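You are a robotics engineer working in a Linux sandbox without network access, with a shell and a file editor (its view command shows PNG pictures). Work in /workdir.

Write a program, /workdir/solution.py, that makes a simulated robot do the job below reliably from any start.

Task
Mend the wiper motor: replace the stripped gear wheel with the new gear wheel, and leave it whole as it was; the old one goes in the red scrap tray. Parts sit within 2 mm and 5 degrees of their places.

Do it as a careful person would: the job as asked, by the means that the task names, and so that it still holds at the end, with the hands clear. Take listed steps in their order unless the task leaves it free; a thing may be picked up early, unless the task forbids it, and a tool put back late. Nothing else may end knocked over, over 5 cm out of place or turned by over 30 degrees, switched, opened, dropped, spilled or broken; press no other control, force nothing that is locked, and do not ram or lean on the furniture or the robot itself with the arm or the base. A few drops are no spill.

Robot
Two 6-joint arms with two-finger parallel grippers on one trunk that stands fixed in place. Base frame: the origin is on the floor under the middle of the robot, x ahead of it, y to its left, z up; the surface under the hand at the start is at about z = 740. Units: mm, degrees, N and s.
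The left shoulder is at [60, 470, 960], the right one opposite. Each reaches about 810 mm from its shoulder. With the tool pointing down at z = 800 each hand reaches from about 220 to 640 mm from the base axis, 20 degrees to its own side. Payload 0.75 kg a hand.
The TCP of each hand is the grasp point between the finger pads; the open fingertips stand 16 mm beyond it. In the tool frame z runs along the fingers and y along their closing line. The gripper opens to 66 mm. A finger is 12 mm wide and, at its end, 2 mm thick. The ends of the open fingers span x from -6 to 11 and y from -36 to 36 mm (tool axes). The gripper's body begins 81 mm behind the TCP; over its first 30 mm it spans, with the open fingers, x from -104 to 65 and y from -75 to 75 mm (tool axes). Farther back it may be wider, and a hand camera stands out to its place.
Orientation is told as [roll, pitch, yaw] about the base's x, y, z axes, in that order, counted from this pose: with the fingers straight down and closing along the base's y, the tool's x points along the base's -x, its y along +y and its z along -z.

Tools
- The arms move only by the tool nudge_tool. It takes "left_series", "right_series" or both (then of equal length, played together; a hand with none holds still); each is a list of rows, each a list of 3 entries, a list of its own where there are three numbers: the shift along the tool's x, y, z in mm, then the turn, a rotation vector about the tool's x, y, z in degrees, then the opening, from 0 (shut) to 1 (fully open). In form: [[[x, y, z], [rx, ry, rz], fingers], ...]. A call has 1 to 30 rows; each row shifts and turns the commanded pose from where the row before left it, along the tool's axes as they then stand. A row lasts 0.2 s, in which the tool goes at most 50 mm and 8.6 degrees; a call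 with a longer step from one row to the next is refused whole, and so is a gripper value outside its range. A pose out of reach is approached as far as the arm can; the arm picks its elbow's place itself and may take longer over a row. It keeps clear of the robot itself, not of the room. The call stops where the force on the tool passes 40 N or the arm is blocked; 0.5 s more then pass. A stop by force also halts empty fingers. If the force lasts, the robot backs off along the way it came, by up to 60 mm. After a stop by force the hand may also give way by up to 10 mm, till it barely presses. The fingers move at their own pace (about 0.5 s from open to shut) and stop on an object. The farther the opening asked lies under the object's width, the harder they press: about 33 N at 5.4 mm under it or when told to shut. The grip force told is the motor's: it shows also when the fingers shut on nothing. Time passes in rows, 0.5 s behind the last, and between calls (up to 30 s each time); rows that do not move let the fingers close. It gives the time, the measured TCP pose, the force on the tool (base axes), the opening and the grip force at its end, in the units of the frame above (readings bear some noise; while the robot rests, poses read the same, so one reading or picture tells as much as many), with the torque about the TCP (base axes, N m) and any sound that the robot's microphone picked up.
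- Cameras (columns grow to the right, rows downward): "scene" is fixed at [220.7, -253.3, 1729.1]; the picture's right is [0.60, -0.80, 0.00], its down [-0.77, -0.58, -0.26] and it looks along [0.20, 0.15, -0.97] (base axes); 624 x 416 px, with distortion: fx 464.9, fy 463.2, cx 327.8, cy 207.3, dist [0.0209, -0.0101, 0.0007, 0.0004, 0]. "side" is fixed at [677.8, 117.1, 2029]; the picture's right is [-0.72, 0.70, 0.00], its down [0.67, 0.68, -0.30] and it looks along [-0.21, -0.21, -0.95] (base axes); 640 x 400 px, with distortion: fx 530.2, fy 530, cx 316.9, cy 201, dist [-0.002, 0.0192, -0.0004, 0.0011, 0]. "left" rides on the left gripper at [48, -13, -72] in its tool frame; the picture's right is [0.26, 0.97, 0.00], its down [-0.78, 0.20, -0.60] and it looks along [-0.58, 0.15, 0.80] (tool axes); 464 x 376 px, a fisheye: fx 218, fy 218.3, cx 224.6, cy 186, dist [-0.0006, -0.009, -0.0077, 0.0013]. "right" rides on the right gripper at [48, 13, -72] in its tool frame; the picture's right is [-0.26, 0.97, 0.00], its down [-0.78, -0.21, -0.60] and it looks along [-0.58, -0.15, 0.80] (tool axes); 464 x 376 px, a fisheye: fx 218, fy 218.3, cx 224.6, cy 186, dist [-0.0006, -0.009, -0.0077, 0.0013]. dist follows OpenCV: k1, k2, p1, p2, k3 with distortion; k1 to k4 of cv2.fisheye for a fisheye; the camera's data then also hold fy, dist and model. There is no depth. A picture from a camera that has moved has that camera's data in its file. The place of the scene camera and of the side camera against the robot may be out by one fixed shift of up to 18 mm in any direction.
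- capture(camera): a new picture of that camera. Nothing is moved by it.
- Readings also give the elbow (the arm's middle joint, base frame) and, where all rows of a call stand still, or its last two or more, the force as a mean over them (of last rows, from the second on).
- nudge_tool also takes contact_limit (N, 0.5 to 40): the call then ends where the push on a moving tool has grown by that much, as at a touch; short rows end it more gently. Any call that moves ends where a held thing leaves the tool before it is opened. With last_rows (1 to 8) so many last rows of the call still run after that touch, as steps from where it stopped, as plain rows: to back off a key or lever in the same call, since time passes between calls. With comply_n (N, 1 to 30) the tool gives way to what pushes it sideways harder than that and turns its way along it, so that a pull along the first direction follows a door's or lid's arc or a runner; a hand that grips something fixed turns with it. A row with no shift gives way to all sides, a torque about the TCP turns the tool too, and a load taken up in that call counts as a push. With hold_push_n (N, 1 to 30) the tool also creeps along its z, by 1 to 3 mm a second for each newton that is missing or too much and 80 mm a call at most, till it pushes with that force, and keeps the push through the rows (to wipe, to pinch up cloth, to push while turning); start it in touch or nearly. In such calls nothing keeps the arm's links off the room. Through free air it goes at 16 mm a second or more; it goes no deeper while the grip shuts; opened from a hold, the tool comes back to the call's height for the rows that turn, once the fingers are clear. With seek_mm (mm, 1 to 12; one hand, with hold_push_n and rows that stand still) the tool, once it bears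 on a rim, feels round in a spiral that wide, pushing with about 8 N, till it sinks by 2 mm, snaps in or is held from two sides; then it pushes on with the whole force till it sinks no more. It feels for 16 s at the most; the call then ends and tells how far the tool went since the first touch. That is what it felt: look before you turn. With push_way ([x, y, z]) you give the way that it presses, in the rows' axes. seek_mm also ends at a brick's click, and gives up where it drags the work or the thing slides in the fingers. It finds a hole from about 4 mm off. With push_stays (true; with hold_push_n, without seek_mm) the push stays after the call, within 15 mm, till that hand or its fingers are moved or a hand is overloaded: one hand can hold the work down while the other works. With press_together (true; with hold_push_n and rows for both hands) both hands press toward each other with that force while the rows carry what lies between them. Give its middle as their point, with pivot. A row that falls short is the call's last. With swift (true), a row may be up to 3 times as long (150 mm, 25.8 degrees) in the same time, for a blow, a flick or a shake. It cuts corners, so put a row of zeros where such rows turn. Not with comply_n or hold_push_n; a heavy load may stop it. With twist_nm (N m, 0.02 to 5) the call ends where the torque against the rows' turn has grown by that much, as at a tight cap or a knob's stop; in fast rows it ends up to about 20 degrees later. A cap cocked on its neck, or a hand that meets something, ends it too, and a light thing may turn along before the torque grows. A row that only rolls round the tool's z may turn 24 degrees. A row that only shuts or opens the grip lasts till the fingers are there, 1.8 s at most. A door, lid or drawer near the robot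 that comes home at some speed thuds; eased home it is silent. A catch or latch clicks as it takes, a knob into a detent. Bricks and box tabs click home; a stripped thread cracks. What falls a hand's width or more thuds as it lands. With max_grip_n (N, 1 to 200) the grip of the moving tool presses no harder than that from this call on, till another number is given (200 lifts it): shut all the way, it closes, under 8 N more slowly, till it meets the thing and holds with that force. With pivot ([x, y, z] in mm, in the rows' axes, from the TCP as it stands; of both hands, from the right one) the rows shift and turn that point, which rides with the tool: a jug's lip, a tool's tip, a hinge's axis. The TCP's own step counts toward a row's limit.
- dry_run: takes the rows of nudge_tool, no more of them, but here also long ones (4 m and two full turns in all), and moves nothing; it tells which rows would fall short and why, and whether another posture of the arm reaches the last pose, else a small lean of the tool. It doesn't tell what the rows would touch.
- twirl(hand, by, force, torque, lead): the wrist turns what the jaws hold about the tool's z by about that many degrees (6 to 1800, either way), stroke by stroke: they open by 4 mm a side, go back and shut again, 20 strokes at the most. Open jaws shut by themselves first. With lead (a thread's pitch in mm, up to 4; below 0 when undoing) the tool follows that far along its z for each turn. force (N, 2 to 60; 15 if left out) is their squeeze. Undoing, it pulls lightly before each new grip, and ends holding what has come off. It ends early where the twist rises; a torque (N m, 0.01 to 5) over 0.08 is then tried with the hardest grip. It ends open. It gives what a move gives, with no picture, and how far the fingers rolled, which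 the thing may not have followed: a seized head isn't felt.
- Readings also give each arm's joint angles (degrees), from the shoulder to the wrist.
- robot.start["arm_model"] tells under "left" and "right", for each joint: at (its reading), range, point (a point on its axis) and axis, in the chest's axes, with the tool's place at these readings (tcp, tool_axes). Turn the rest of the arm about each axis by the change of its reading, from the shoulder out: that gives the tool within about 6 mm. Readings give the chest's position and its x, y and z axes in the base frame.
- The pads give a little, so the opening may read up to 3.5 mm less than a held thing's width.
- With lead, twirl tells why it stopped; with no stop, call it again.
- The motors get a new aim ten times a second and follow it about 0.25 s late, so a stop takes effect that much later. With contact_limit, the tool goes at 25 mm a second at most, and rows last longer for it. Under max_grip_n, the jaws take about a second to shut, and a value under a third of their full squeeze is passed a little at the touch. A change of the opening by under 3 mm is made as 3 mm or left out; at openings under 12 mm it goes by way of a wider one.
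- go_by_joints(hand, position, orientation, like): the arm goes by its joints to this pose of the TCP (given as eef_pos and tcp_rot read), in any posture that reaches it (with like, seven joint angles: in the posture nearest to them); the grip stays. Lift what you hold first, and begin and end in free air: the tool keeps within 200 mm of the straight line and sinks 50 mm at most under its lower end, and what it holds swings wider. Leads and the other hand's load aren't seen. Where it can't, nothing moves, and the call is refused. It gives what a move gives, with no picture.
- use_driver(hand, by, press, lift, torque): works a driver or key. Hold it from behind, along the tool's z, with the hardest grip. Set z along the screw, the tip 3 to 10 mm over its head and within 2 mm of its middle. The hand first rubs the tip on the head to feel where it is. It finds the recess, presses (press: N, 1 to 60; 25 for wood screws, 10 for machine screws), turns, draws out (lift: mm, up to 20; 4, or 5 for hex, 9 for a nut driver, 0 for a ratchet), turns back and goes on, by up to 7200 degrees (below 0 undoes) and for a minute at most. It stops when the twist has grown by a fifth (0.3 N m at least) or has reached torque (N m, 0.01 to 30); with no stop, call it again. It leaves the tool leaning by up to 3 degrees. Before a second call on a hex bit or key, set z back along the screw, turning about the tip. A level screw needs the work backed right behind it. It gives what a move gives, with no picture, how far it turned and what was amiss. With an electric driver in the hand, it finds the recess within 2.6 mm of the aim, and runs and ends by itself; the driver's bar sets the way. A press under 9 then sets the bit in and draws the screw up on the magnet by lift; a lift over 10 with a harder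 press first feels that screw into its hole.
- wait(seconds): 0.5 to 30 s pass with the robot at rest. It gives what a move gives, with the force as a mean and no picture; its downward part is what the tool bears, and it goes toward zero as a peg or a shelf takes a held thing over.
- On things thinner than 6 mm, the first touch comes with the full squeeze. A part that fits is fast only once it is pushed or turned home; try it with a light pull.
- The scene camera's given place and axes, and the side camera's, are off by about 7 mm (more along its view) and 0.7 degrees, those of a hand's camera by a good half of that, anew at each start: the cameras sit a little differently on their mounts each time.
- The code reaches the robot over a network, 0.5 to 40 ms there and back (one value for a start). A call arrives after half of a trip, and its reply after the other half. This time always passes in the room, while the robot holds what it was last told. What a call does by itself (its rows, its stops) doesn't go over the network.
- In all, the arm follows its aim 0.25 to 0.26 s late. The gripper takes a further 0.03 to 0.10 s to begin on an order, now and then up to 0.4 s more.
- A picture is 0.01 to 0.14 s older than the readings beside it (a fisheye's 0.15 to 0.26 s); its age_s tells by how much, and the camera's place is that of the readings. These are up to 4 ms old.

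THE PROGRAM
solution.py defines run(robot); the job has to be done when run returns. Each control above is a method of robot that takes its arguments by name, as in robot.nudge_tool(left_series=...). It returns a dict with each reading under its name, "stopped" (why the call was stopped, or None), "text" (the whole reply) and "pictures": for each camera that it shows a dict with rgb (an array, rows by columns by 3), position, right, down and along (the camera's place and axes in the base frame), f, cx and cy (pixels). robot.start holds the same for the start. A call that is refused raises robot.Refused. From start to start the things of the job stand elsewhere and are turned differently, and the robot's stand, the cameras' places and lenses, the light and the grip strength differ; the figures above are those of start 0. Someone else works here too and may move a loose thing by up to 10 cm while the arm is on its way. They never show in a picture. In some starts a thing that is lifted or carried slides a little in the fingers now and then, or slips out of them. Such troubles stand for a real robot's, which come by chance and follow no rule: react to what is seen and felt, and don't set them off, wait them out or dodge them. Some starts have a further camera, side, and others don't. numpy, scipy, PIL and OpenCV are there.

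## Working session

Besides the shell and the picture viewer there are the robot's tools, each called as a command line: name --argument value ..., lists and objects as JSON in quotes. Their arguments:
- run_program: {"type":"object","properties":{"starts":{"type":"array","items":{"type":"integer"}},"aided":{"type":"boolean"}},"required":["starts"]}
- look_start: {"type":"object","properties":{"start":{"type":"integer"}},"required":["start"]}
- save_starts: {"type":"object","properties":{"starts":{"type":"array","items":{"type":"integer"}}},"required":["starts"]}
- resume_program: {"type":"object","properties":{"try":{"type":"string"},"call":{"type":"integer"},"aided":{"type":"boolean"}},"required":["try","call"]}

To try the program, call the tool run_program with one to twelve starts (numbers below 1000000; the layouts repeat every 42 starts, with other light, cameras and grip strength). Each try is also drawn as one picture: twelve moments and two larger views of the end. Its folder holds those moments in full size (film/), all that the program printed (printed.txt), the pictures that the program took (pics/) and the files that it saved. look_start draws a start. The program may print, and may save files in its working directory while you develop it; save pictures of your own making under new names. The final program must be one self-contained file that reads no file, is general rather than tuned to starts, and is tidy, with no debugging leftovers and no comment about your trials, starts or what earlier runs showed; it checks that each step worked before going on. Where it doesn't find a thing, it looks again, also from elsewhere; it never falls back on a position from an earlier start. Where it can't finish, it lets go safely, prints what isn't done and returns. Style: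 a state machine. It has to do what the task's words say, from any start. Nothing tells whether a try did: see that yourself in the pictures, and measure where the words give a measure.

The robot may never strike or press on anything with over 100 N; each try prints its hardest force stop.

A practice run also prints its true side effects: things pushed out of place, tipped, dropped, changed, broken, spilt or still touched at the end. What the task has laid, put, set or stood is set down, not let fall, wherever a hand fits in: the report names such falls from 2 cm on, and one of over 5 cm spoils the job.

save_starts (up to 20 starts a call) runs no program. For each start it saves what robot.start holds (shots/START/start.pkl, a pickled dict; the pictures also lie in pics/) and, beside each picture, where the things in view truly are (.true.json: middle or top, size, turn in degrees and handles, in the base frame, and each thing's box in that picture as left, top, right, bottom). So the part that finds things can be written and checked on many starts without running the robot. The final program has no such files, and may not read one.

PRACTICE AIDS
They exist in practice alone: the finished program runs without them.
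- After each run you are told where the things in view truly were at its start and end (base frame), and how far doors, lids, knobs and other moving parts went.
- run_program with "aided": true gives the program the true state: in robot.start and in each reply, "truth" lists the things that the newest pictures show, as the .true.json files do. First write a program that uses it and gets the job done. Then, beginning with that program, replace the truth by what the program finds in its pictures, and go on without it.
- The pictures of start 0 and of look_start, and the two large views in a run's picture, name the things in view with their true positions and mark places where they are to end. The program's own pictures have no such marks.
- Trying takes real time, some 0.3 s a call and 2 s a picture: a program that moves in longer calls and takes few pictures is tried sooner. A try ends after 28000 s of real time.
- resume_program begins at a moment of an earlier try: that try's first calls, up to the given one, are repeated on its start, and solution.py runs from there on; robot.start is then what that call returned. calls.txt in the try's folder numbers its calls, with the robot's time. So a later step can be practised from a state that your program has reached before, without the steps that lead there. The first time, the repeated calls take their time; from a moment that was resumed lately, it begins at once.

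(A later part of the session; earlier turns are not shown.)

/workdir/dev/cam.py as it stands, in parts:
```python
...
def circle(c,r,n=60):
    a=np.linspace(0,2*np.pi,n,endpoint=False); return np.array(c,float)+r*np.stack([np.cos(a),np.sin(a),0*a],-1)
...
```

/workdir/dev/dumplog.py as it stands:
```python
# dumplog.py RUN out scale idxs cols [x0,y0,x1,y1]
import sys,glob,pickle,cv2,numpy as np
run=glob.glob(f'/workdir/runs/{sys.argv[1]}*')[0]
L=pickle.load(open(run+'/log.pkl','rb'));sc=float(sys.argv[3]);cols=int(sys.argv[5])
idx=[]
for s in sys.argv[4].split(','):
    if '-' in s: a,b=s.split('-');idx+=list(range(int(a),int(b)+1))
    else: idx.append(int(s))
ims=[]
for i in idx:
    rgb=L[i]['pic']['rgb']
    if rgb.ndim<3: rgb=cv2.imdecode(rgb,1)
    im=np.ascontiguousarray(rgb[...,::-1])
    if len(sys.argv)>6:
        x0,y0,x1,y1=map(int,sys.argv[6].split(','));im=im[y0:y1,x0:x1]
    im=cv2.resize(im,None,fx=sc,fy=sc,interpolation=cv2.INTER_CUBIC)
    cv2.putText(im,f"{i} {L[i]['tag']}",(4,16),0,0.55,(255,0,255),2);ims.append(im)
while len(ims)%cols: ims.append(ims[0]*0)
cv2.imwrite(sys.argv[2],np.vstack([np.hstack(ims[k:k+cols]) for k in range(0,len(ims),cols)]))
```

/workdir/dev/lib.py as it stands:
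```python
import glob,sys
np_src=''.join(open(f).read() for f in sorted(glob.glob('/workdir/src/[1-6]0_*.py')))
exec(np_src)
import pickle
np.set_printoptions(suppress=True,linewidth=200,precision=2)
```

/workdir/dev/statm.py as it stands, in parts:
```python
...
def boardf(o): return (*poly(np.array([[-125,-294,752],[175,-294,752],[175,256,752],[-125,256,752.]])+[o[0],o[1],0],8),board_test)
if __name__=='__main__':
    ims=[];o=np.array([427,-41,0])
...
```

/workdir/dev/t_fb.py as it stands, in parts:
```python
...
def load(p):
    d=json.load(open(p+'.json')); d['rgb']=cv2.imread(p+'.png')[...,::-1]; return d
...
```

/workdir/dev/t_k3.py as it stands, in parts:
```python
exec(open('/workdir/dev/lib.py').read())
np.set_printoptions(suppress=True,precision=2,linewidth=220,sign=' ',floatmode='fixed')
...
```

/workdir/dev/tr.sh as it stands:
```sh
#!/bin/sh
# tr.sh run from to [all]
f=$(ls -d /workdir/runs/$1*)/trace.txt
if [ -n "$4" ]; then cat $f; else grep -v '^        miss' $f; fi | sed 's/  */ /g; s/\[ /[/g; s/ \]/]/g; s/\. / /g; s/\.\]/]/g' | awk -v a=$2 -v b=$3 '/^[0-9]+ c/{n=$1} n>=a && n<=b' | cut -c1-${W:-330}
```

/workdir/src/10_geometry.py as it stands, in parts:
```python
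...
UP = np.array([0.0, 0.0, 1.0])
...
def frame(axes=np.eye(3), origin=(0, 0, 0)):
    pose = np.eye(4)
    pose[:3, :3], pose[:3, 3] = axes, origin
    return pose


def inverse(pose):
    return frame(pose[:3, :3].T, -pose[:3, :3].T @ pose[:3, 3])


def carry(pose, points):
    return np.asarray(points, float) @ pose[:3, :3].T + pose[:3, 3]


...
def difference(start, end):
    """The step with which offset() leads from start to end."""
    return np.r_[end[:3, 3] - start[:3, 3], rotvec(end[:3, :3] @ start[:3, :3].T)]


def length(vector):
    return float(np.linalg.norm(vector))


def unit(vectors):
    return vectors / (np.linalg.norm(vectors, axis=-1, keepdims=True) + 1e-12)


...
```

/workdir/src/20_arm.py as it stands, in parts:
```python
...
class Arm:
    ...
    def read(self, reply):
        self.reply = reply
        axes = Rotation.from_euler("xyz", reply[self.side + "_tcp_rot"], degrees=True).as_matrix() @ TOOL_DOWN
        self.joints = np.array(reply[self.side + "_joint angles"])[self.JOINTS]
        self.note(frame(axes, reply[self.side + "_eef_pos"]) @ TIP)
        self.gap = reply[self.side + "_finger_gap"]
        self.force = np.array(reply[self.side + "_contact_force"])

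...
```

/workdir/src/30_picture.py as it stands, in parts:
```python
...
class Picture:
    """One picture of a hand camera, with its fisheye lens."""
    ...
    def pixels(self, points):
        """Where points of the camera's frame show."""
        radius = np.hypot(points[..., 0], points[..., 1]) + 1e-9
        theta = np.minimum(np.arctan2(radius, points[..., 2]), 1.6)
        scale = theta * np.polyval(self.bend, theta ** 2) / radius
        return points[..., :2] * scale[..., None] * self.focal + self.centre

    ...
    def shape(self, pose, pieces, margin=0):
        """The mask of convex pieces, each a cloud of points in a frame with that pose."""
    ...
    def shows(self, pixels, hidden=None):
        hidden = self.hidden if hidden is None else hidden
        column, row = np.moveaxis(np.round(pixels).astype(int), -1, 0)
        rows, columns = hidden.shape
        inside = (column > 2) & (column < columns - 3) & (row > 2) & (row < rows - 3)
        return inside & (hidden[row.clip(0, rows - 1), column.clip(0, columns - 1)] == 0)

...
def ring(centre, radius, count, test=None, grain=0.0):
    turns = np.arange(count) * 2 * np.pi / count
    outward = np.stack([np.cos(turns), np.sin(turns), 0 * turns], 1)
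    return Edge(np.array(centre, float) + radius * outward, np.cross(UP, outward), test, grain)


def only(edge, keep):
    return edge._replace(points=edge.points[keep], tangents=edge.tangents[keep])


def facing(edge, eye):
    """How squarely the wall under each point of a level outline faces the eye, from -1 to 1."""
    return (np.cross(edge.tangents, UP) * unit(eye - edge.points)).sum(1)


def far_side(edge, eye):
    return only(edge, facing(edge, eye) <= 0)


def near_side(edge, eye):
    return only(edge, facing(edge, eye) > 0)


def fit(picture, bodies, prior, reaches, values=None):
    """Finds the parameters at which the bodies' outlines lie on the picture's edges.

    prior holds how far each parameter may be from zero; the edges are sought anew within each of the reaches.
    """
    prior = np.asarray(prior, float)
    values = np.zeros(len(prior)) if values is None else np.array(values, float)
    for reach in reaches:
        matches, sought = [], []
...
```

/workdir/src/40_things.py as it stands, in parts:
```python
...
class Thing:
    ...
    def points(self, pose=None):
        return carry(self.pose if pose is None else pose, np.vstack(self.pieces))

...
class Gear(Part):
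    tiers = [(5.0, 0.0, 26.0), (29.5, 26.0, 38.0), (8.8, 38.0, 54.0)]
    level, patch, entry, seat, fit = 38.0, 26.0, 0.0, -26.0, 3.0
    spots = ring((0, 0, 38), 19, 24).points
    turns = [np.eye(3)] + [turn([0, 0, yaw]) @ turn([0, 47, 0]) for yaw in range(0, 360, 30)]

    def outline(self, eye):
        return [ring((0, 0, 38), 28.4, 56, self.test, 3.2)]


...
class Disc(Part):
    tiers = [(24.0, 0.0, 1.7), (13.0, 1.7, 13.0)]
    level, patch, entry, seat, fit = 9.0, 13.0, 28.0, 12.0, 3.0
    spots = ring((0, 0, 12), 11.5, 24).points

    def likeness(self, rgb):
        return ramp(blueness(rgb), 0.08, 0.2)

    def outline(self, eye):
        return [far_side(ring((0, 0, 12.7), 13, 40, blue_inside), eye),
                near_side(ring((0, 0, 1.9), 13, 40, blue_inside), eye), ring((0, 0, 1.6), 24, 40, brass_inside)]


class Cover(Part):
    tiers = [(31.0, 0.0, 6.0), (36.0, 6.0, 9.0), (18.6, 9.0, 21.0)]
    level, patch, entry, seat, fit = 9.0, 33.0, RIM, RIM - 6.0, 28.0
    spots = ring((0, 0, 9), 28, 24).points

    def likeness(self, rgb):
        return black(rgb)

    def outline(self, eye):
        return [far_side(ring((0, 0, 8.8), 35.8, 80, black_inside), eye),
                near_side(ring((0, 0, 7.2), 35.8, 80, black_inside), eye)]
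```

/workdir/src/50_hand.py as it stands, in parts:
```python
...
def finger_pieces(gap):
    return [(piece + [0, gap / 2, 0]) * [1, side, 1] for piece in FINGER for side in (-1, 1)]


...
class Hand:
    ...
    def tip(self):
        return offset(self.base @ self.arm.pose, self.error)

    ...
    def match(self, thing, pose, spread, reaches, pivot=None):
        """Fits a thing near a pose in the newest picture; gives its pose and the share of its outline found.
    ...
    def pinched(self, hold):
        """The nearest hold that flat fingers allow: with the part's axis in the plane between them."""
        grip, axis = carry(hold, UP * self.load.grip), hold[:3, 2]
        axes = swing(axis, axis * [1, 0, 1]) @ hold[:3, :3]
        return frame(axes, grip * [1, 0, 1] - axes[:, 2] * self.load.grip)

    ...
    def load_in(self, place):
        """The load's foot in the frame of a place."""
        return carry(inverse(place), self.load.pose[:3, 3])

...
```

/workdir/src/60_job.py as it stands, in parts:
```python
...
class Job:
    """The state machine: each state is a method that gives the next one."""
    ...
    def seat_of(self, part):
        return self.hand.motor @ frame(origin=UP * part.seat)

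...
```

```bash
cd /workdir; sed -i "s/tr = ' '.join(f\"{t\['name'\]\[:3\]}/tr = ' '.join(f\"{t['name'][:1]}/" dev/tail.py; W=250 dev/tr.sh 013_start0 5 52 all | grep -v '^==' | sed 's/drift.*//; s/wip\[.*//; s/ err \[[^]]*\]//' | awk '/^ miss/{m=$0;next}{print $0 m; m=""}' | cut -c1-260; python3 dev/dumplog.py 013_start0 dev/a.png 1.2 36,38,40,42,44,46,47,48,49,50,51,52 4 60,10,400,290
```

```text
5 c15 approach tip [0.2 -2.5 823.9] lm 0.94 mot [-0.1 0.4 0 0.1 -0.1 -0.1] F [-2.9 -3 -0.7] g 55.0 [] gea[427, -41, 805]/1 
6 c17 grasp tip [0.7 -0.8 811.2] lm 0.94 mot [-0.1 0.4 0 0.1 0 -0.1] F [-1 -1.4 -1.2] g 55.0 [] gea[427, -41, 805]/1  miss [1.1 -0.4 -1.8 -0.3 -0.4 0.1] p 4 push None 
7 c19 grasp tip [0.6 -0.8 807] lm 0.95 mot [-0.1 0.4 0 0.1 0.1 -0] F [-2.6 -3.1 -1.9] g 55.0 [] gea[427, -41, 805]/1  miss [0.8 -0.5 -0.7 0.1 0.1 -0.2] p 4 push None 
8 c21 grasp tip [-0.5 -0.7 807.2] lm 0.93 mot [-0.1 0.4 0 0.1 0.2 -0] F [0.5 -0.3 -0.3] g 55.0 [] gea[427, -41, 805]/1  miss [-0.4 -0.4 -1 -0.1 0.1 0.1] p 4 push None 
9 c23 grasp tip [-0 -0.3 808.2] lm 0.95 mot [-0.2 0.4 0 0.1 0.3 -0] F [0.1 -0.1 0.6] g 55.0 [] gea[427, -41, 805]/1  miss [0.2 -0.1 0 -0.1 0.1 -0] p 4 push None 
10 c25 grasp tip [-0.2 -0 808.1] lm 0.93 mot [-0.1 0.4 0 0.1 0.4 -0] F [-0.9 -0.3 0.8] g 36.5 [] gea[427, -41, 805]/1 
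 REPLY 26 0.0001, 1.0]] | heard: pop
11 c27 draw_out tip [-0.9 -0.4 808.4] lm 0.91 mot [-0.4 0.2 0 0 0.3 0] F [0.2 1 -0.2] g 36.5 cov foot [-0.4 -0.3 12.6] ax [0.2 0.3] hold [-0.3 -0.2 0.2] [-14.8 -0.1] [] gea[426, -42, 806]/1  miss [-1 -0.2 -8.8 -0.3 0.4 -0] p 2.5 push -0.0 
12 c29 draw_out tip [1.7 1.7 830.7] lm 0.92 mot [-0.6 0.2 0 -0.1 0.3 0.1] F [0.6 0.2 0.2] g 36.5 cov foot [2.3 2.3 35] ax [-0.8 -0.9] hold [-0.3 -0.2 0.2] [-14.8 -0.1] [] gea[428, -40, 824]/2  miss [2.5 2.2 8.3 0.7 -0.8 -0] p 2.5 push -4.999999999999999 
13 c32 park tip [-44.7 105.3 835.6] lm 0.83 mot [-0.6 0.2 0 -0.1 0.3 0.1] F [-4.8 -7.2 -0.5] g 36.5 cov foot [-43.7 106.1 38.3] ax [-1.7 0.2] hold [-0.5 -0 0.4] [-14 0.1] [('cov', 1.0)] gea[383, 65, 833]/1  miss [0.1 0.8 1.3 -0.2 -0.2 0.1] p 25.0 push None 
14 c34 park tip [-43.9 104.2 769.5] lm 0.81 mot [-0.6 0.2 0 -0.1 0.3 0.1] F [-0.6 -1.5 0.2] g 36.5 cov foot [-42.7 104.4 -27.7] ax [-0.2 0.3] hold [-0.5 0 0.2] [-14.2 0] [('cov', 0.95)] gea[383, 63, 766]/0  miss [0.7 -1.3 -3.2 0 -0.1 0] p 10 push None 
15 c36 park tip [-44.2 104.5 765.8] lm 0.75 mot [-0.6 0.2 0 -0.1 0.3 0.1] F [1.4 0.1 6.3] g 36.5 cov foot [-42.9 104.5 -31.3] ax [-0.5 0.9] hold [-0.5 0 0.2] [-14.2 0.1] [('cov', 0.93)] gea[384, 64, 763]/0  miss [2.1 0.6 2.4 0.2 0.1 -0.1] p 2 push -0.0 
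16 c41 check tip [-44.1 107.3 826.9] lm 0.85 mot [-0.6 0.2 0 -0.1 0.3 0.1] F [3.9 3.4 -0.1] g 55.4 [] gea[384, 64, 762]/0  miss [-0.8 1.4 -3.5 -0.1 0.2 -0.2] p 25.0 push None 
 cover True [('cov', 1.0)] (array([-43.7, 105.5, 761]), array([-0., -0]))
17 c44 approach tip [-0.8 -0.2 829.3] lm 0.89 mot [-0.6 0.1 0 -0.1 0.3 0.1] F [2.2 2 0.7] g 44.5 [] con[426, -41, 801]/1  miss [0.7 -0.1 3 0.3 -0.5 0.1] p 25.0 push None 
18 c46 grasp tip [0.2 -0.4 821] lm 0.89 mot [-0.6 0.1 0.1 -0 0.3 0.1] F [-1.6 -1.6 1.2] g 44.5 [] con[426, -41, 801]/1  miss [0.2 0.1 0.5 0.1 0.2 -0.1] p 10 push None 
19 c48 grasp tip [-1 -0.7 805.8] lm 0.89 mot [-0.6 0.1 0.1 0 0.3 0.1] F [-1.1 -0.7 -0.6] g 44.5 [] con[426, -41, 801]/1  miss [-0.3 -0.2 0.7 -0.2 0.1 -0.1] p 4 push None 
20 c50 grasp tip [-1.5 -1.6 799.7] lm 0.88 mot [-0.6 0.1 0.1 -0 0.5 0.1] F [-3.3 -4.2 0.9] g 44.5 [] con[426, -41, 801]/1  miss [-0.7 -0.7 0.1 -0.2 -0 0] p 4 push None 
21 c52 grasp tip [-1.1 -0.7 799.9] lm 0.89 mot [-0.7 0.1 0.1 -0 0.5 0.1] F [-2 -1.4 1.4] g 44.5 [] con[426, -41, 801]/1  miss [-0.3 0.4 -0.8 0 0 -0.1] p 4 push None 
22 c54 grasp tip [-0.9 -0.1 800] lm 0.88 mot [-0.6 0.1 0.1 -0 0.6 0.1] F [-3.6 -3.4 -0.6] g 44.5 [] con[426, -41, 801]/1  miss [-0.2 -0.1 -0.2 -0 0.1 -0] p 4 push None 
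23 c56 grasp tip [-0.1 0 800.1] lm 0.88 mot [-0.6 0.1 0.1 -0 0.6 0.1] F [0 -0.8 0] g 25.4 [] con[427, -41, 801]/1 
24 c58 draw_out tip [-0.6 0.1 808.9] lm 0.90 mot [-0.6 0.1 0.1 -0.1 0.7 0] F [1.1 1.4 -0.2] g 25.4 con foot [-0.7 0.1 20.8] ax [-0.2 -0.2] hold [0.3 0.1 -0.1] [-15.1 -0.2] [] con[427, -41, 809]/1  miss [-0.4 0.7 -1.5 0.3 -0.2 -0] p 2.5 push -0.0 
25 c60 draw_out tip [-1.3 -1.4 817.2] lm 0.91 mot [-0.6 0.1 0.1 -0.1 0.6 0] F [-0.3 -0.2 -0.1] g 25.4 con foot [-1.4 -1.4 29.1] ax [-0.1 0.1] hold [0.3 0.1 -0.1] [-15.1 -0.2] [] con[427, -42, 818]/1  miss [-0.8 -0.3 -1.1 0.1 -0.1 0.1] p 2.5 push -0.0 
26 c62 draw_out tip [-0.6 -1.1 821.1] lm 0.90 mot [-0.6 0.1 0.1 -0.2 0.5 0] F [-3.8 -3.7 -0.3] g 25.4 con foot [-0.7 -1.1 33] ax [0 -0] hold [0.3 0.1 -0.1] [-15.1 -0.2] [] con[427, -42, 822]/1  miss [-0.8 -0.9 -0.8 -0.1 -0 -0.1] p 2.5 push -0.0 
27 c65 park tip [-87.6 -56.3 834.2] lm 0.78 mot [-0.6 0.1 0.1 -0.2 0.5 0] F [0.6 -0.4 0.7] g 25.4 con foot [-87.6 -55.9 46.3] ax [-2.4 -1.5] hold [-0.1 0.1 -0.9] [-13.3 0] [('con', 0.79)] con[340, -98, 835]/1  miss [1.8 0.3 1.4 0 -0.4 -0.2] p 25.0 push None 
28 c67 park tip [-89.2 -59.5 762.7] lm 0.32 mot [-0.6 0.1 0.1 -0.2 0.5 0] F [-1.1 -0.9 0.1] g 25.4 con foot [-88.6 -59.9 -25.1] ax [-0.9 0.4] hold [0.1 0.2 -1.1] [-13.2 0.1] [('con', 0.76)] con[338, -101, 763]/1  miss [-0.3 -1 -0.3 0.1 0 -0.1] p 10 push None 
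29 c69 park tip [-88.2 -57.9 758.1] lm 0.40 mot [-0.6 0.1 0.1 -0.2 0.5 0] F [-1.5 -1.3 2.5] g 25.4 con foot [-87.4 -58.1 -29.8] ax [-1.8 -0.9] hold [-0 0.2 -1] [-11.9 0] [('con', 0.68)] con[339, -100, 759]/0  miss [0.7 0.3 3.3 0.3 -0.3 -0.1] p 2 push -0.0 
30 c74 check tip [-89.3 -58.8 824.8] lm 0.76 mot [-0.6 0.1 0.1 -0.1 0.5 -0] F [-0.1 0.8 0.4] g 44.3 [] con[340, -100, 758]/0  miss [-1.1 0.5 -0.9 -0 0.1 -0.3] p 25.0 push None 
 contact disc True [('con', 0.88)] (array([-87.5, -58.2, 761]), array([0., 0]))
31 c77 approach tip [-1.2 -1.8 827.1] lm 0.89 mot [-0.6 0.1 0.1 -0.1 0.4 0] F [-1.2 -0.8 0.3] g 35.5 [] str[427, -41, 783]/1  miss [-0.7 -0 1.6 0.3 0.4 0.4] p 25.0 push None 
32 c79 grasp tip [-1.7 2.1 804.9] lm 0.90 mot [-0.6 0.1 0.1 -0 0.5 0] F [-2 -1.7 0.2] g 35.5 [] str[427, -41, 783]/1  miss [-1 2.2 -0.2 0.3 0.2 0.4] p 4 push None 
33 c81 grasp tip [0.5 0.1 800.8] lm 0.88 mot [-0.6 0.1 0.1 -0 0.6 0] F [-0.7 0.2 0.6] g 35.5 [] str[427, -41, 783]/1  miss [1.2 0.5 0.6 0.1 -0.1 0.2] p 4 push None 
34 c83 grasp tip [-1.5 -1 798.5] lm 0.88 mot [-0.6 0.1 0.1 -0.1 0.6 0] F [-2.2 -2 -0.1] g 35.5 [] str[427, -41, 783]/1  miss [-0.8 -0 -1.5 -0.1 0.1 0.4] p 4 push None 
35 c85 grasp tip [-0.6 -1.2 798.6] lm 0.89 mot [-0.5 0.1 0.1 -0.1 0.7 -0] F [0.8 1 0] g 35.5 [] str[427, -41, 783]/1  miss [-0 -0.7 -1.6 0 0.1 0.5] p 4 push None 
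36 c87 grasp tip [-1.9 0.1 800.2] lm 0.87 mot [-0.6 0.1 0.1 -0.1 0.7 0] F [0.5 0.3 0.5] g 35.5 [] str[427, -41, 783]/1  miss [-1.5 0.5 0.1 -0.2 0.2 -0] p 4 push None 
37 c89 grasp tip [-1 -0.1 800.1] lm 0.89 mot [-0.8 0.2 0.1 -0.1 0.7 0.1] F [1.3 0 3.5] g 16.8 [] str[427, -40, 783]/0 
38 c91 draw_out tip [-1.9 -1.2 808.2] lm 0.90 mot [-0.9 0.2 0.1 -0.1 0.7 0.1] F [1.7 2.6 -0.9] g 16.8 str foot [-0.9 -1.2 -17.9] ax [0.1 0.2] hold [-0.4 -0.4 0.1] [-14.7 0.1] [] str[426, -41, 791]/2  miss [-0.8 -0.1 -2.1 -0 0.2 0.1] p 2.5 push -0.0 
39 c93 draw_out tip [-1.8 -1.6 816] lm 0.92 mot [-0.9 0.2 0.1 -0.1 0.6 0.2] F [0.5 1.3 -0.1] g 16.8 str foot [-1 -1.5 -10.1] ax [0.3 0.1] hold [-0.4 -0.4 0.1] [-14.7 0.1] [] str[426, -41, 798]/2  miss [-0.6 -1.1 -3 -0 0.2 0.1] p 2.5 push -0.0 
40 c95 draw_out tip [-2.2 -1.8 823.3] lm 0.92 mot [-0.9 0.3 0.1 -0.2 0.6 0.1] F [-2.4 -3.3 -0.7] g 16.8 str foot [-1.4 -1.9 -2.8] ax [0.2 0.2] hold [-0.4 -0.4 0.1] [-14.7 0.1] [] str[426, -42, 806]/2  miss [-1.2 -1 -1.9 -0.1 0.2 -0] p 2.5 push -0.0 
41 c97 draw_out tip [-1.5 -1.8 829.5] lm 0.93 mot [-0.9 0.3 0.1 -0.2 0.5 0.1] F [-0.7 -0.8 -0.1] g 16.8 str foot [-0.8 -2 3.4] ax [0.1 0.4] hold [-0.4 -0.4 0.1] [-14.7 0.1] [] str[427, -41, 813]/2  miss [-0.1 -1 -2.9 -0.2 0.2 -0] p 2.5 push -0.0 
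42 c100 scrap tip [77.5 -221.6 874] lm 0.83 mot [-1 0.3 0.1 -0.2 0.4 0.1] F [0.9 1.6 -0.2] g 16.8 str foot [80.8 -218.8 51.5] ax [-9.1 -5.6] hold [3.5 0.1 -1.4] [-4.1 -0.1] [('str', 0.34), ('str', 0.75)] str[506, -262 miss [1.3 3 1.8 0.8 -0.3 -0.1] p 25.0 push
 scrap tray True [('scr', 1.0)] (array([78.1, -224.7, 767]), array([0., -0]))
43 c102 scrap tip [79.8 -225.9 833.1] lm 0.86 mot [-1 0.3 0.1 -0.2 0.4 0] F [-4.2 -2.7 -0.9] g 16.8 str foot [77.2 -227.9 10.6] ax [-0.5 0.4] hold [3.6 0.1 -1.6] [-4.1 -0.1] [('str', 0.7)] str[506, -268, 817]/9  miss [-1.3 -1.1 3 0.2 0.3 -0.2] p 12 push None 
 scrap tray True [('scr', 0.95)] (array([79.4, -224.5, 767]), array([0., -0]))
44 c104 scrap tip [82.3 -222.5 806] lm 0.94 mot [-1 0.3 0.1 -0.2 0.4 0] F [-2.3 -2.1 -0.3] g 16.8 str foot [80.4 -224.6 -16.3] ax [-1.3 0.1] hold [3.9 0.1 -1.9] [-3.5 -0.1] [('str', 0.6)] str[508, -265, 789]/9  miss [-0.8 0 1.1 0 0.1 0] p 10 push None 
45 c106 scrap tip [83.3 -221.9 800] lm 0.93 mot [-1.1 0.3 0.1 -0.2 0.4 0] F [-3.4 -1.5 2.7] g 16.8 str foot [81.2 -224.2 -22.2] ax [-0.8 0.2] hold [3.9 0.1 -1.9] [-3.8 -0.1] [('str', 0.62)] str[509, -264, 783]/9  miss [1.7 0.7 4 0.4 -0.6 0] p 2 push -0.0 
46 c112 check tip [79.2 -224.2 857.4] lm 0.74 mot [-1.1 0.3 0.1 -0.2 0.3 0] F [1.3 0.2 1.4] g 35.7 [] str[511, -271, 777]/46  miss [1.4 -0.4 2.4 0.3 -0.6 0.1] p 25.0 push None 
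 stripped gear wheel False [('str', 0.0)] (array([79.8, -223.8, 795.8]), array([-0.2, -0.2]))
 stripped gear wheel False [('str', 0.2), ('str', 0.41), ('str', 0.38), ('str', 0.27), ('str', 0.12), ('str', 0.12), ('str', 0.18), ('str', 0.16), ('str', 0.2), ('str', 0.18), ('str', 0.18), ('str', 0.14), ('str', 0.25)] (array([79.8, -223.8, 795.8])
47 c114 check tip [80.7 -228.8 847.9] lm 0.75 mot [-1.1 0.3 0.1 -0.2 0.3 -0] F [0.7 0.4 0.9] g 35.7 [] str[511, -271, 777]/46  miss [-2.1 0.9 -1.1 -0.1 0.5 0.2] p 25.0 push None 
 stripped gear wheel False [('str', 0.27), ('str', 0.29), ('str', 0.3), ('str', 0.21), ('str', 0.23), ('str', 0.12), ('str', 0.07), ('str', 0.18), ('str', 0.12), ('str', 0.14), ('str', 0.16), ('str', 0.14), ('str', 0.36)] None
48 c116 check tip [-107.2 -130.8 952.3] lm 0.79 mot [-1.2 0.3 0.1 -0.2 0.2 0] F [-1.3 -3.6 -0.9] g 35.7 [] str[511, -271, 777]/46  miss [0.7 -0.2 1.6 -0.4 -0.5 -0.1] p 25.0 push None 
49 c118 check tip [81.2 -228.3 851] lm 0.71 mot [-1.2 0.3 0.1 -0.2 0.2 0] F [-1.6 -1 0.2] g 35.7 [] str[511, -271, 777]/46  miss [0.9 -0.1 2.4 0.3 -0.2 -0.1] p 25.0 push None 
 stripped gear wheel False [('str', 0.23), ('str', 0.41), ('str', 0.34), ('str', 0.25), ('str', 0.18), ('str', 0.14), ('str', 0.07), ('str', 0.18), ('str', 0.14), ('str', 0.2), ('str', 0.12), ('str', 0.07), ('str', 0.38)] None
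50 c120 check tip [-127.1 39.3 945.1] lm 0.86 mot [-1.3 0.2 0.1 -0.2 0.1 -0] F [-2.5 -5.8 -2.6] g 35.7 [] str[511, -271, 777]/46  miss [0.8 -0.3 -3.1 -0.8 -0.5 0.3] p 25.0 push None 
51 c122 check tip [72.2 -220 853.6] lm 0.70 mot [-1.3 0.2 0.1 -0.2 0.1 0] F [1.7 0.7 0.7] g 35.7 [] str[511, -271, 777]/46  miss [-0.3 -0.5 2.8 0.5 -0.3 -0.2] p 25.0 push None 
 stripped gear wheel False [('str', 0.21), ('str', 0.36), ('str', 0.32), ('str', 0.23), ('str', 0.2), ('str', 0.25), ('str', 0.16), ('str', 0.16), ('str', 0.12), ('str', 0.18), ('str', 0.14), ('str', 0.23), ('str', 0.38)] None
52 c124 check tip [-110.4 -288.8 950.7] lm 0.38 mot [-1.3 0.2 0.1 -0.2 0.1 0] F [-1.8 -0.9 -1.2] g 35.7 [] str[511, -271, 777]/46  miss [0.3 1.5 0.3 0.3 -0.3 0.1] p 25.0 push None 
```

View /workdir/dev/a.png

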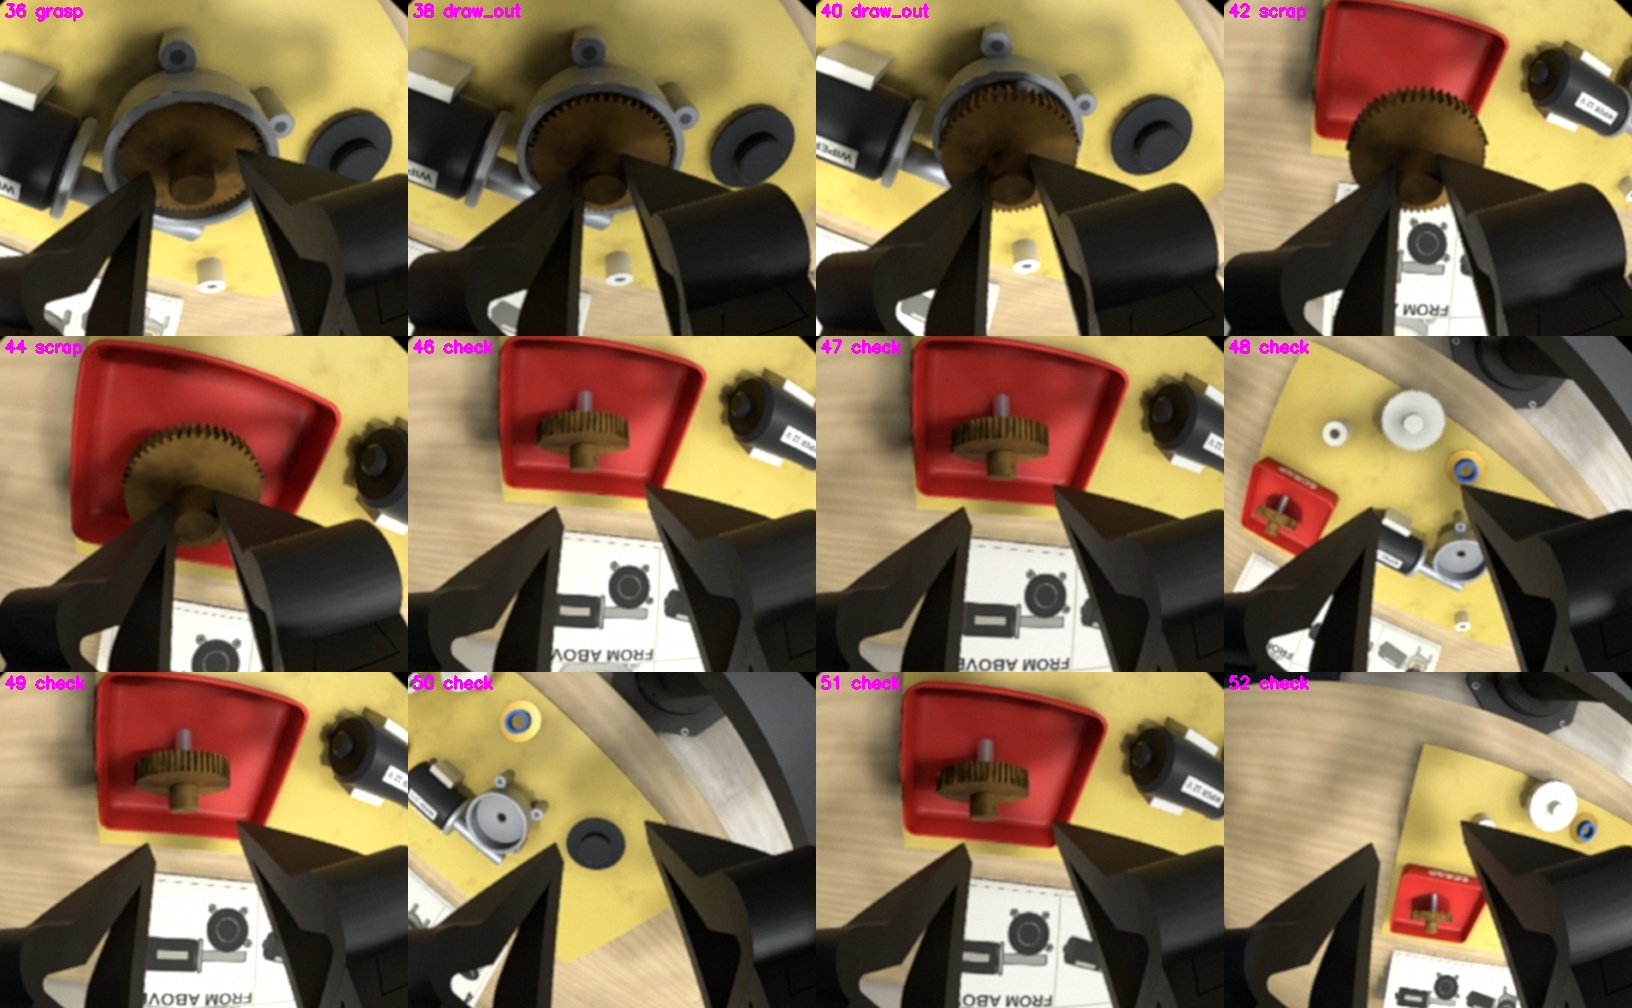

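```bash
cd /workdir && cat > dev/rl.py <<'EOF'
exec(open('/workdir/dev/lib.py').read())
_START=pickle.load(open('/workdir/shots/0/start.pkl','rb'))
class _R: start=_START; Refused=KeyError
_LOGS={}
def log(run):
    if run not in _LOGS: _LOGS[run]=pickle.load(open(glob.glob(f'/workdir/runs/{run}*')[0]+'/log.pkl','rb'))
    return _LOGS[run]
def restore(run,i):
    e=log(run)[i]; J=Job(_R); H=J.hand; p=dict(e['pic']); p['rgb']=cv2.imdecode(p['rgb'],1)
    H.base=e['base']; H.arm.pose=e['read']; H.arm.gap=e['gap']; H.error=difference(H.base@H.arm.pose,e['tip']); H.camera=e['cam']; H.motor=e['motor']
    P=H.picture=Picture(p); P.raw=p['rgb']; P.pose=H.tip@H.camera; P.hidden|=P.shape(H.tip,finger_pieces(H.arm.gap),2)
    for t in H.things:
        t.pose=e['poses'][t.name]
        if t.name==e['load']: H.load=t
    H.hold=e['hold']
    return J,H,e
def overlay(H,items,crop=(130,50,330,250),sc=4,gamma=0.75,text=''):
    P=H.picture; x0,y0,x1,y1=crop
    im=(255*(P.raw[y0:y1,x0:x1,::-1]/255.)**gamma).astype(np.uint8); im=cv2.resize(im,None,fx=sc,fy=sc,interpolation=cv2.INTER_CUBIC)
    for pose,edges,col in items:
        for ed in edges:
            for u,v in P.pixels(carry(inverse(P.pose)@pose,ed.points)):
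                cv2.circle(im,(int(((u-x0+.5)*sc-.5)*8),int(((v-y0+.5)*sc-.5)*8)),11,col,-1,cv2.LINE_AA,3)
    cv2.putText(im,text,(4,16),0,0.55,(255,0,255),2)
    return im
def eye_in(H,pose): return carry(inverse(pose),H.picture.pose[:3,3])
def grid(ims,cols,out='/workdir/dev/a.png'):
    ims=list(ims)
    while len(ims)%cols: ims.append(ims[0]*0)
    cv2.imwrite(out,np.vstack([np.hstack(ims[k:k+cols]) for k in range(0,len(ims),cols)]))
EOF
cat > /tmp/a.py <<'EOF'
exec(open('/workdir/dev/rl.py').read())
ims=[]
hold=log('013_start0')[38]['hold']
for i in (41,42):
    J,H,e=restore('013_start0',i); pose=H.tip@hold
    ims.append(overlay(H,[(pose,[ring((0,0,38),29.5,56),ring((0,0,54),8.8,20)],(0,255,0)),(pose,[ring((0,0,26),29.5,56)],(255,255,0))],(150,70,320,220),4,0.6))
hold=log('013_start0')[24]['hold']
for i in (26,27):
    J,H,e=restore('013_start0',i); pose=H.tip@hold
    ims.append(overlay(H,[(pose,[ring((0,0,1.7),24,40),ring((0,0,13),13,30),ring((0,0,13),9.3,20)],(0,255,0)),(pose,[ring((0,0,0),24,40),ring((0,0,1.7),13,30),ring((0,0,0),9.3,20)],(255,255,0))],(150,70,320,220),4,0.6))
grid(ims,2)
EOF
python3 /tmp/a.py
```

```text
(no output)
```

View /workdir/dev/a.png

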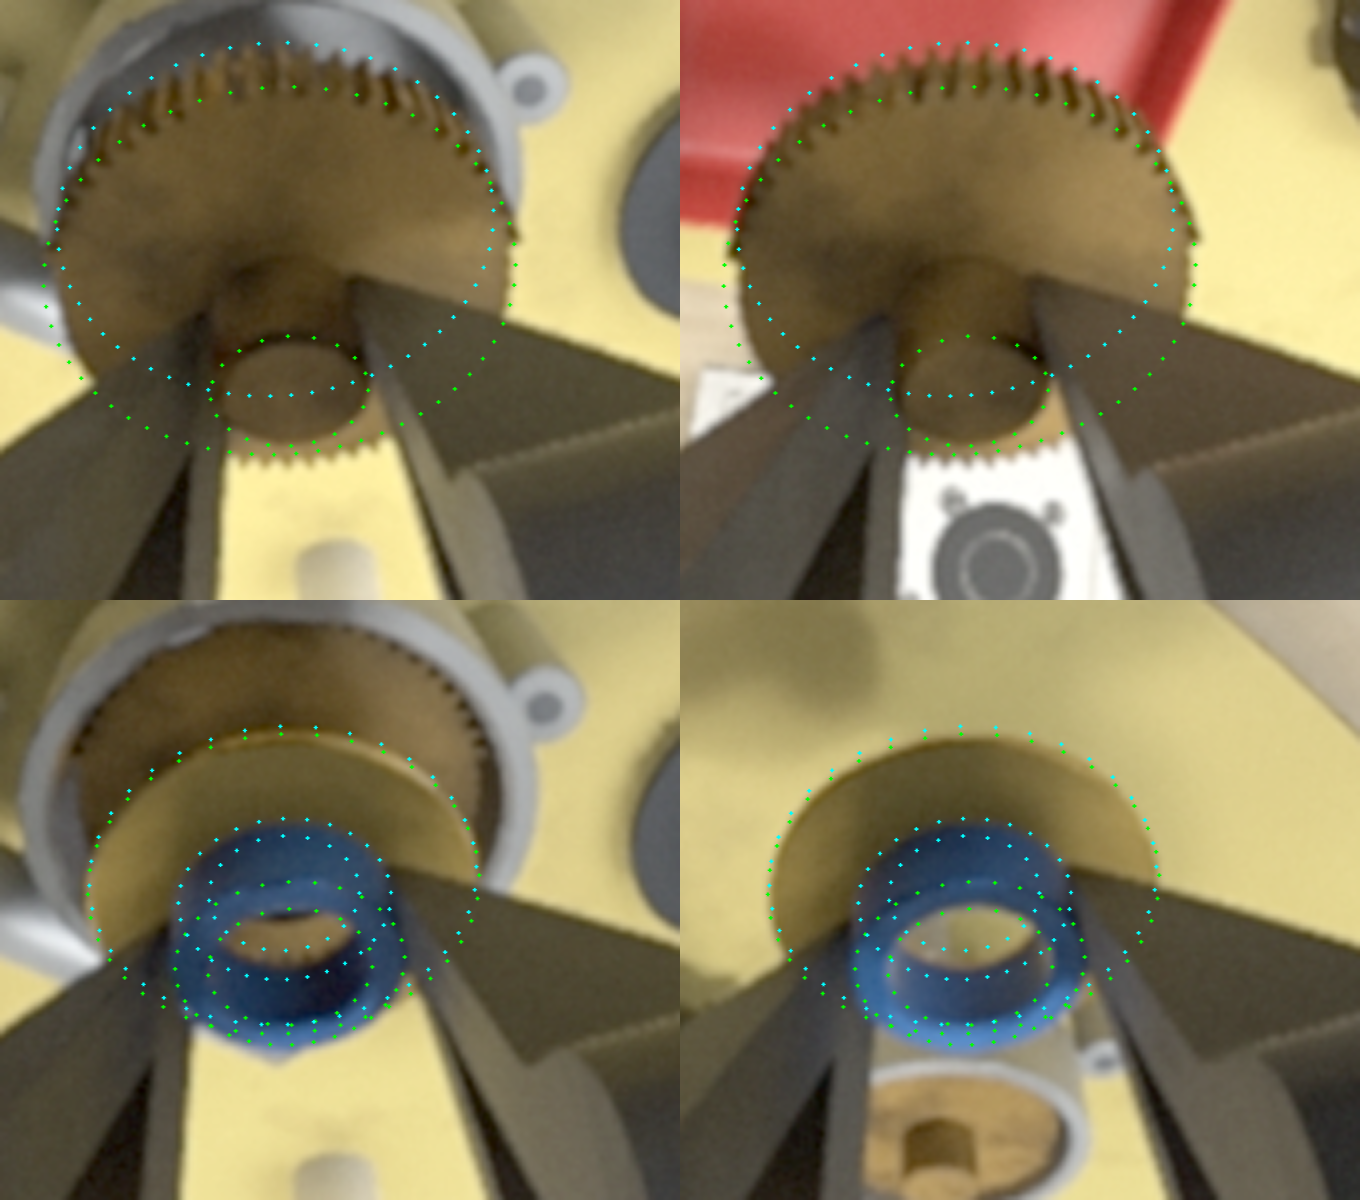

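```bash
cd /workdir && python3 - <<'EOF'
s=open('src/30_picture.py').read()
s=s.replace('''def fit(picture, bodies''','''def silhouette(bottom, top, eye):
    """The outline of a drum between two rings, as seen from any side."""
    edges = []
    for edge, side in ((bottom, -1), (top, 1)):
        above = np.sign(eye[2] - edge.points[0, 2])
        edge = only(edge, facing(edge, eye) * above * side <= 0)
        edges.append(edge._replace(tangents=edge.tangents * above))
    return edges


def fit(picture, bodies''')
open('src/30_picture.py','w').write(s)
s=open('src/40_things.py').read()
s=s.replace("        return [ring((0, 0, 38), 28.4, 56, self.test, 3.2)]","        return silhouette(*(ring((0, 0, z), 28.6, 56, self.test, 3.2) for z in (26, 38)), eye)")
open('src/40_things.py','w').write(s)
EOF
cat > dev/cal.py <<'EOF'
exec(open('/workdir/dev/rl.py').read())
from scipy.optimize import least_squares
def measure(H,pose,edge,reach=3,hid=None):
    P=H.picture; T=inverse(P.pose)@pose; px=P.pixels(carry(T,edge.points)); keep=P.shows(px,hid)
    if not keep.any(): return None
    edge=only(edge,keep); px=px[keep]; al=(P.pixels(carry(T,edge.points+0.1*edge.tangents))-px)/0.1; n=unit(al)[:,::-1]*[-1,1]
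    f,g=P.edges(px,n,reach,edge.test,edge.grain*np.linalg.norm(al,axis=1).mean()); g&=P.shows(f,hid)
    return P,T,unit(edge.points[g]*[1,1,0]),f[g],n[g],keep.sum()
def calib(name,frames,r,z,side,test,grain=0,fixz=False):
    for it in range(2):
        M=[]
        for H,pose in frames:
            e=ring((0,0,z),r,60,test,grain); eye=eye_in(H,pose)
            e=side(e,eye) if side else e
            m=measure(H,pose,e,4 if it==0 else 2)
            if m: M.append(m)
        def res(v): return np.r_[np.concatenate([((P.pixels(carry(T,d*v[0]+UP*v[1]))-f)*n).sum(1) for P,T,d,f,n,_ in M]),(v[1]-z)*(1000 if fixz else 0.3)]
        o=least_squares(res,[r,z],loss='cauchy',f_scale=0.5); r,z=o.x
    x=res(o.x)[:-1]; print(name.ljust(16),'r %.2f z %.2f'%(r,z),'found %.2f'%(len(x)/sum(m[5] for m in M)),'inl %.2f'%(np.abs(x)<1).mean(),'mad %.2f'%np.median(np.abs(x)),len(x))
def seated(runs,name,attr):
    out=[]
    for run in runs:
        for i,e in enumerate(log(run)):
            J,H,e=restore(run,i) if e['tag'] in ('approach','grasp') else (None,None,None)
            if J is None: continue
            p=getattr(J,attr); above=[q for q in (J.disc,J.cover) if q.seat>p.seat+.1 and length(q.pose[:2,3])<10]
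            if p.pose is not None and length(p.pose[:2,3])<5 and not above and p.pose[2,3]<800: out.append((H,J.seat_of(p)))
    print(name,len(out)); return out
if __name__=='__main__':
    runs=['013_start%d'%k for k in range(4)]
    F=seated(runs,'cover','cover')
    calib('far',F,35.8,8.8,far_side,black_inside); calib('near',F,35.8,7.2,near_side,black_inside)
    F=seated(runs,'disc','disc')
    calib('hubtop far',F,13,12.7,far_side,blue_inside); calib('hubbot near',F,13,1.9,near_side,blue_inside)
    calib('plate near',F,24,1,near_side,brass_inside); calib('plate far',F,24,1.6,far_side,brass_inside)
    calib('hole near',F,9.3,13,near_side,blue_outside)
EOF
python3 dev/cal.py
```

```text
cover 27
far              r 35.81 z 8.89 found 0.97 inl 0.99 mad 0.15 791
near             r 35.59 z 5.99 found 0.99 inl 0.98 mad 0.27 522
disc 27
hubtop far       r 12.93 z 13.65 found 0.98 inl 0.85 mad 0.43 854
hubbot near      r 13.51 z 2.35 found 0.74 inl 0.83 mad 0.33 515
plate near       r 24.02 z 1.52 found 0.89 inl 0.81 mad 0.49 557
plate far        r 23.94 z 1.91 found 0.66 inl 0.84 mad 0.42 521
hole near        r 10.05 z 13.29 found 0.98 inl 0.75 mad 0.39 718
```

```bash
cd /workdir && python3 - <<'EOF'
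s=open('src/40_things.py').read()
a=s.index("        return [far_side(ring((0, 0, 12.7)"); b=s.index("class Cover(")
s=s[:a]+'''        return (silhouette(ring((0, 0, 1.8), 13.3, 40, blue_inside), ring((0, 0, 13.25), 12.95, 40, blue_inside), eye)
                + silhouette(*(ring((0, 0, z), 24, 48, brass_inside) for z in (0.9, 1.5)), eye)
                + [near_side(ring((0, 0, 13), 10, 30, blue_outside), eye)])


'''+s[b:]
a=s.index("        return [far_side(ring((0, 0, 8.8)")
s=s[:a]+'''        return silhouette(ring((0, 0, 6), 35.6, 80, black_inside), ring((0, 0, 8.9), 35.8, 80, black_inside), eye)


'''
s=s.replace("38.0, 26.0, 0.0, -26.0, 3.0","38.0, 26.0, 0.4, -25.6, 3.0").replace("9.0, 13.0, 28.0, 12.0, 3.0","9.0, 13.0, 28.4, 12.4, 3.0")
open('src/40_things.py','w').write(s)
EOF
cat > dev/t_hold.py <<'EOF'
exec(open('/workdir/dev/rl.py').read())
np.set_printoptions(precision=1,sign=' ',floatmode='fixed')
for run in sys.argv[1:]:
  h0={}
  for i,e in enumerate(log(run)):
    if not e['load']: h0={}; continue
    J,H,e=restore(run,i); p=H.load
    if p.name not in h0: h0[p.name]=H.hold@frame(origin=UP*0); print('\n',run[4:],p.name[:5],end=' ')
    H.hold=h0[p.name]; p.pose=H.tip@H.hold
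    if e['tag']=='draw_out' and H.load_in(H.motor)[2]<p.entry: continue
    pose=H.tip@H.pinched(H.hold)
    seen,share=H.match(p,pose,(4,.3,4,.5,10,.1),(12,7,4,2,2),H.tip)
    d=difference(p.pose,seen); R=H.tip[:3,:3]; fw=unit(R[:,2]*[1,1,0]); sd=np.cross(UP,fw)
    print(f"| {i} {share:.2f}",np.array([d[:3]@fw,d[:3]@sd,d[2],d[3:]@sd]),end=' ')
EOF
python3 dev/t_hold.py 013_start0 013_start1 013_start2 013_start3
```

```text
 start0 cover | 12 0.90 [ 0.6  0.1  0.3  0.7] | 13 1.00 [ 0.5  0.1 -0.1 -0.4] | 14 0.92 [ 0.5  0.2  0.1 -0.2] | 15 0.93 [ 0.5  0.2  0.1 -0.2] 
 start0 conta | 25 0.73 [ 0.2 -0.0  0.5  1.8] | 26 0.63 [ 0.4 -0.2  0.4  0.8] | 27 0.82 [ 0.9 -0.2  0.1 -0.8] | 28 0.71 [ 0.2 -0.1  0.5  1.5] | 29 0.66 [ 0.7 -0.1  0.2  0.3] 
 start0 strip | 41 0.50 [ 3.6  0.2  0.1 -4.7] | 42 0.53 [ 3.5  0.1  0.1 -4.7] | 43 0.55 [ 2.9  0.4  0.2 -5.0] | 44 0.50 [-0.8  0.4  4.3 -0.3] | 45 0.50 [ 0.1  0.2  3.2 -1.8] 
 start1 cover | 21 0.89 [ 1.2  0.6 -0.8 -2.1] | 22 0.95 [ 1.1  0.4 -0.9 -2.8] | 23 0.89 [ 1.2  0.6 -1.0 -2.5] | 24 0.79 [ 0.8  0.6 -0.9 -1.6] 
 start1 conta | 35 0.77 [-0.9  0.4  0.4  0.6] | 36 0.85 [-0.5  0.4  0.2  0.2] | 37 0.62 [-0.5  0.2  0.1  1.5] | 38 0.68 [-1.1  0.4  0.6  0.4] 
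 start1 strip | 51 0.50 [ 2.2 -0.3 -0.1 -4.2] | 52 0.68 [ 2.2 -0.3 -0.1 -3.9] | 53 0.68 [ 2.2 -0.2 -0.1 -3.9] | 54 0.60 [ 1.5 -0.3  0.3 -3.0] | 55 0.60 [-2.5 -0.2  4.6  1.5] | 56 0.57 [-1.8 -0.3  1.2 -0.1] 
 start2 cover | 16 0.93 [ 1.5  0.4 -0.3 -2.1] | 17 1.00 [ 1.1  0.3 -0.9 -2.9] | 18 0.93 [ 1.3  0.4 -0.9 -2.6] | 19 0.98 [ 0.9  0.3 -0.8 -2.3] 
 start2 conta | 27 0.72 [-0.6 -0.0  0.5  1.4] | 28 0.73 [-0.6  0.0  0.5  1.1] | 29 0.78 [-0.0 -0.2  0.2 -0.5] | 30 0.73 [-0.5 -0.1  0.4  1.3] | 31 0.68 [-0.0 -0.1  0.2 -0.2] 
 start2 strip | 41 0.42 [  4.6   0.2   0.5 -10.3] | 42 0.62 [ 4.4  0.2  0.1 -7.4] | 43 0.59 [-0.5  0.7  4.2 -0.4] | 44 0.53 [-0.0  0.5  3.8 -1.6] | 45 0.55 [ 3.6  1.3 -0.7 -6.6] 
 start3 cover | 14 0.90 [ 1.5  0.3 -0.1 -1.9] | 15 0.98 [ 1.4  0.4 -0.5 -2.8] | 16 0.90 [ 1.4  0.4 -0.6 -2.8] | 17 0.90 [ 1.4  0.4 -0.5 -2.6] 
 start3 conta | 29 0.73 [-0.1  0.9  0.4  1.7] | 30 0.76 [ 0.7  0.7 -0.0 -1.2] | 31 0.63 [-0.1  0.8  0.4  1.9] | 32 0.69 [-0.1  0.9  0.6 -1.3] 
 start3 strip | 44 0.47 [ 3.6 -0.1  0.6 -4.5] | 45 0.62 [ 3.7  0.0  0.7 -5.5] | 46 0.65 [ 3.6  0.2  0.6 -4.8] | 47 0.50 [ 3.0  0.0  1.0 -4.5] | 48 0.65 [-1.8  0.5  5.8  1.8] | 49 0.65 [-1.9  0.4  5.8  1.8] 
```

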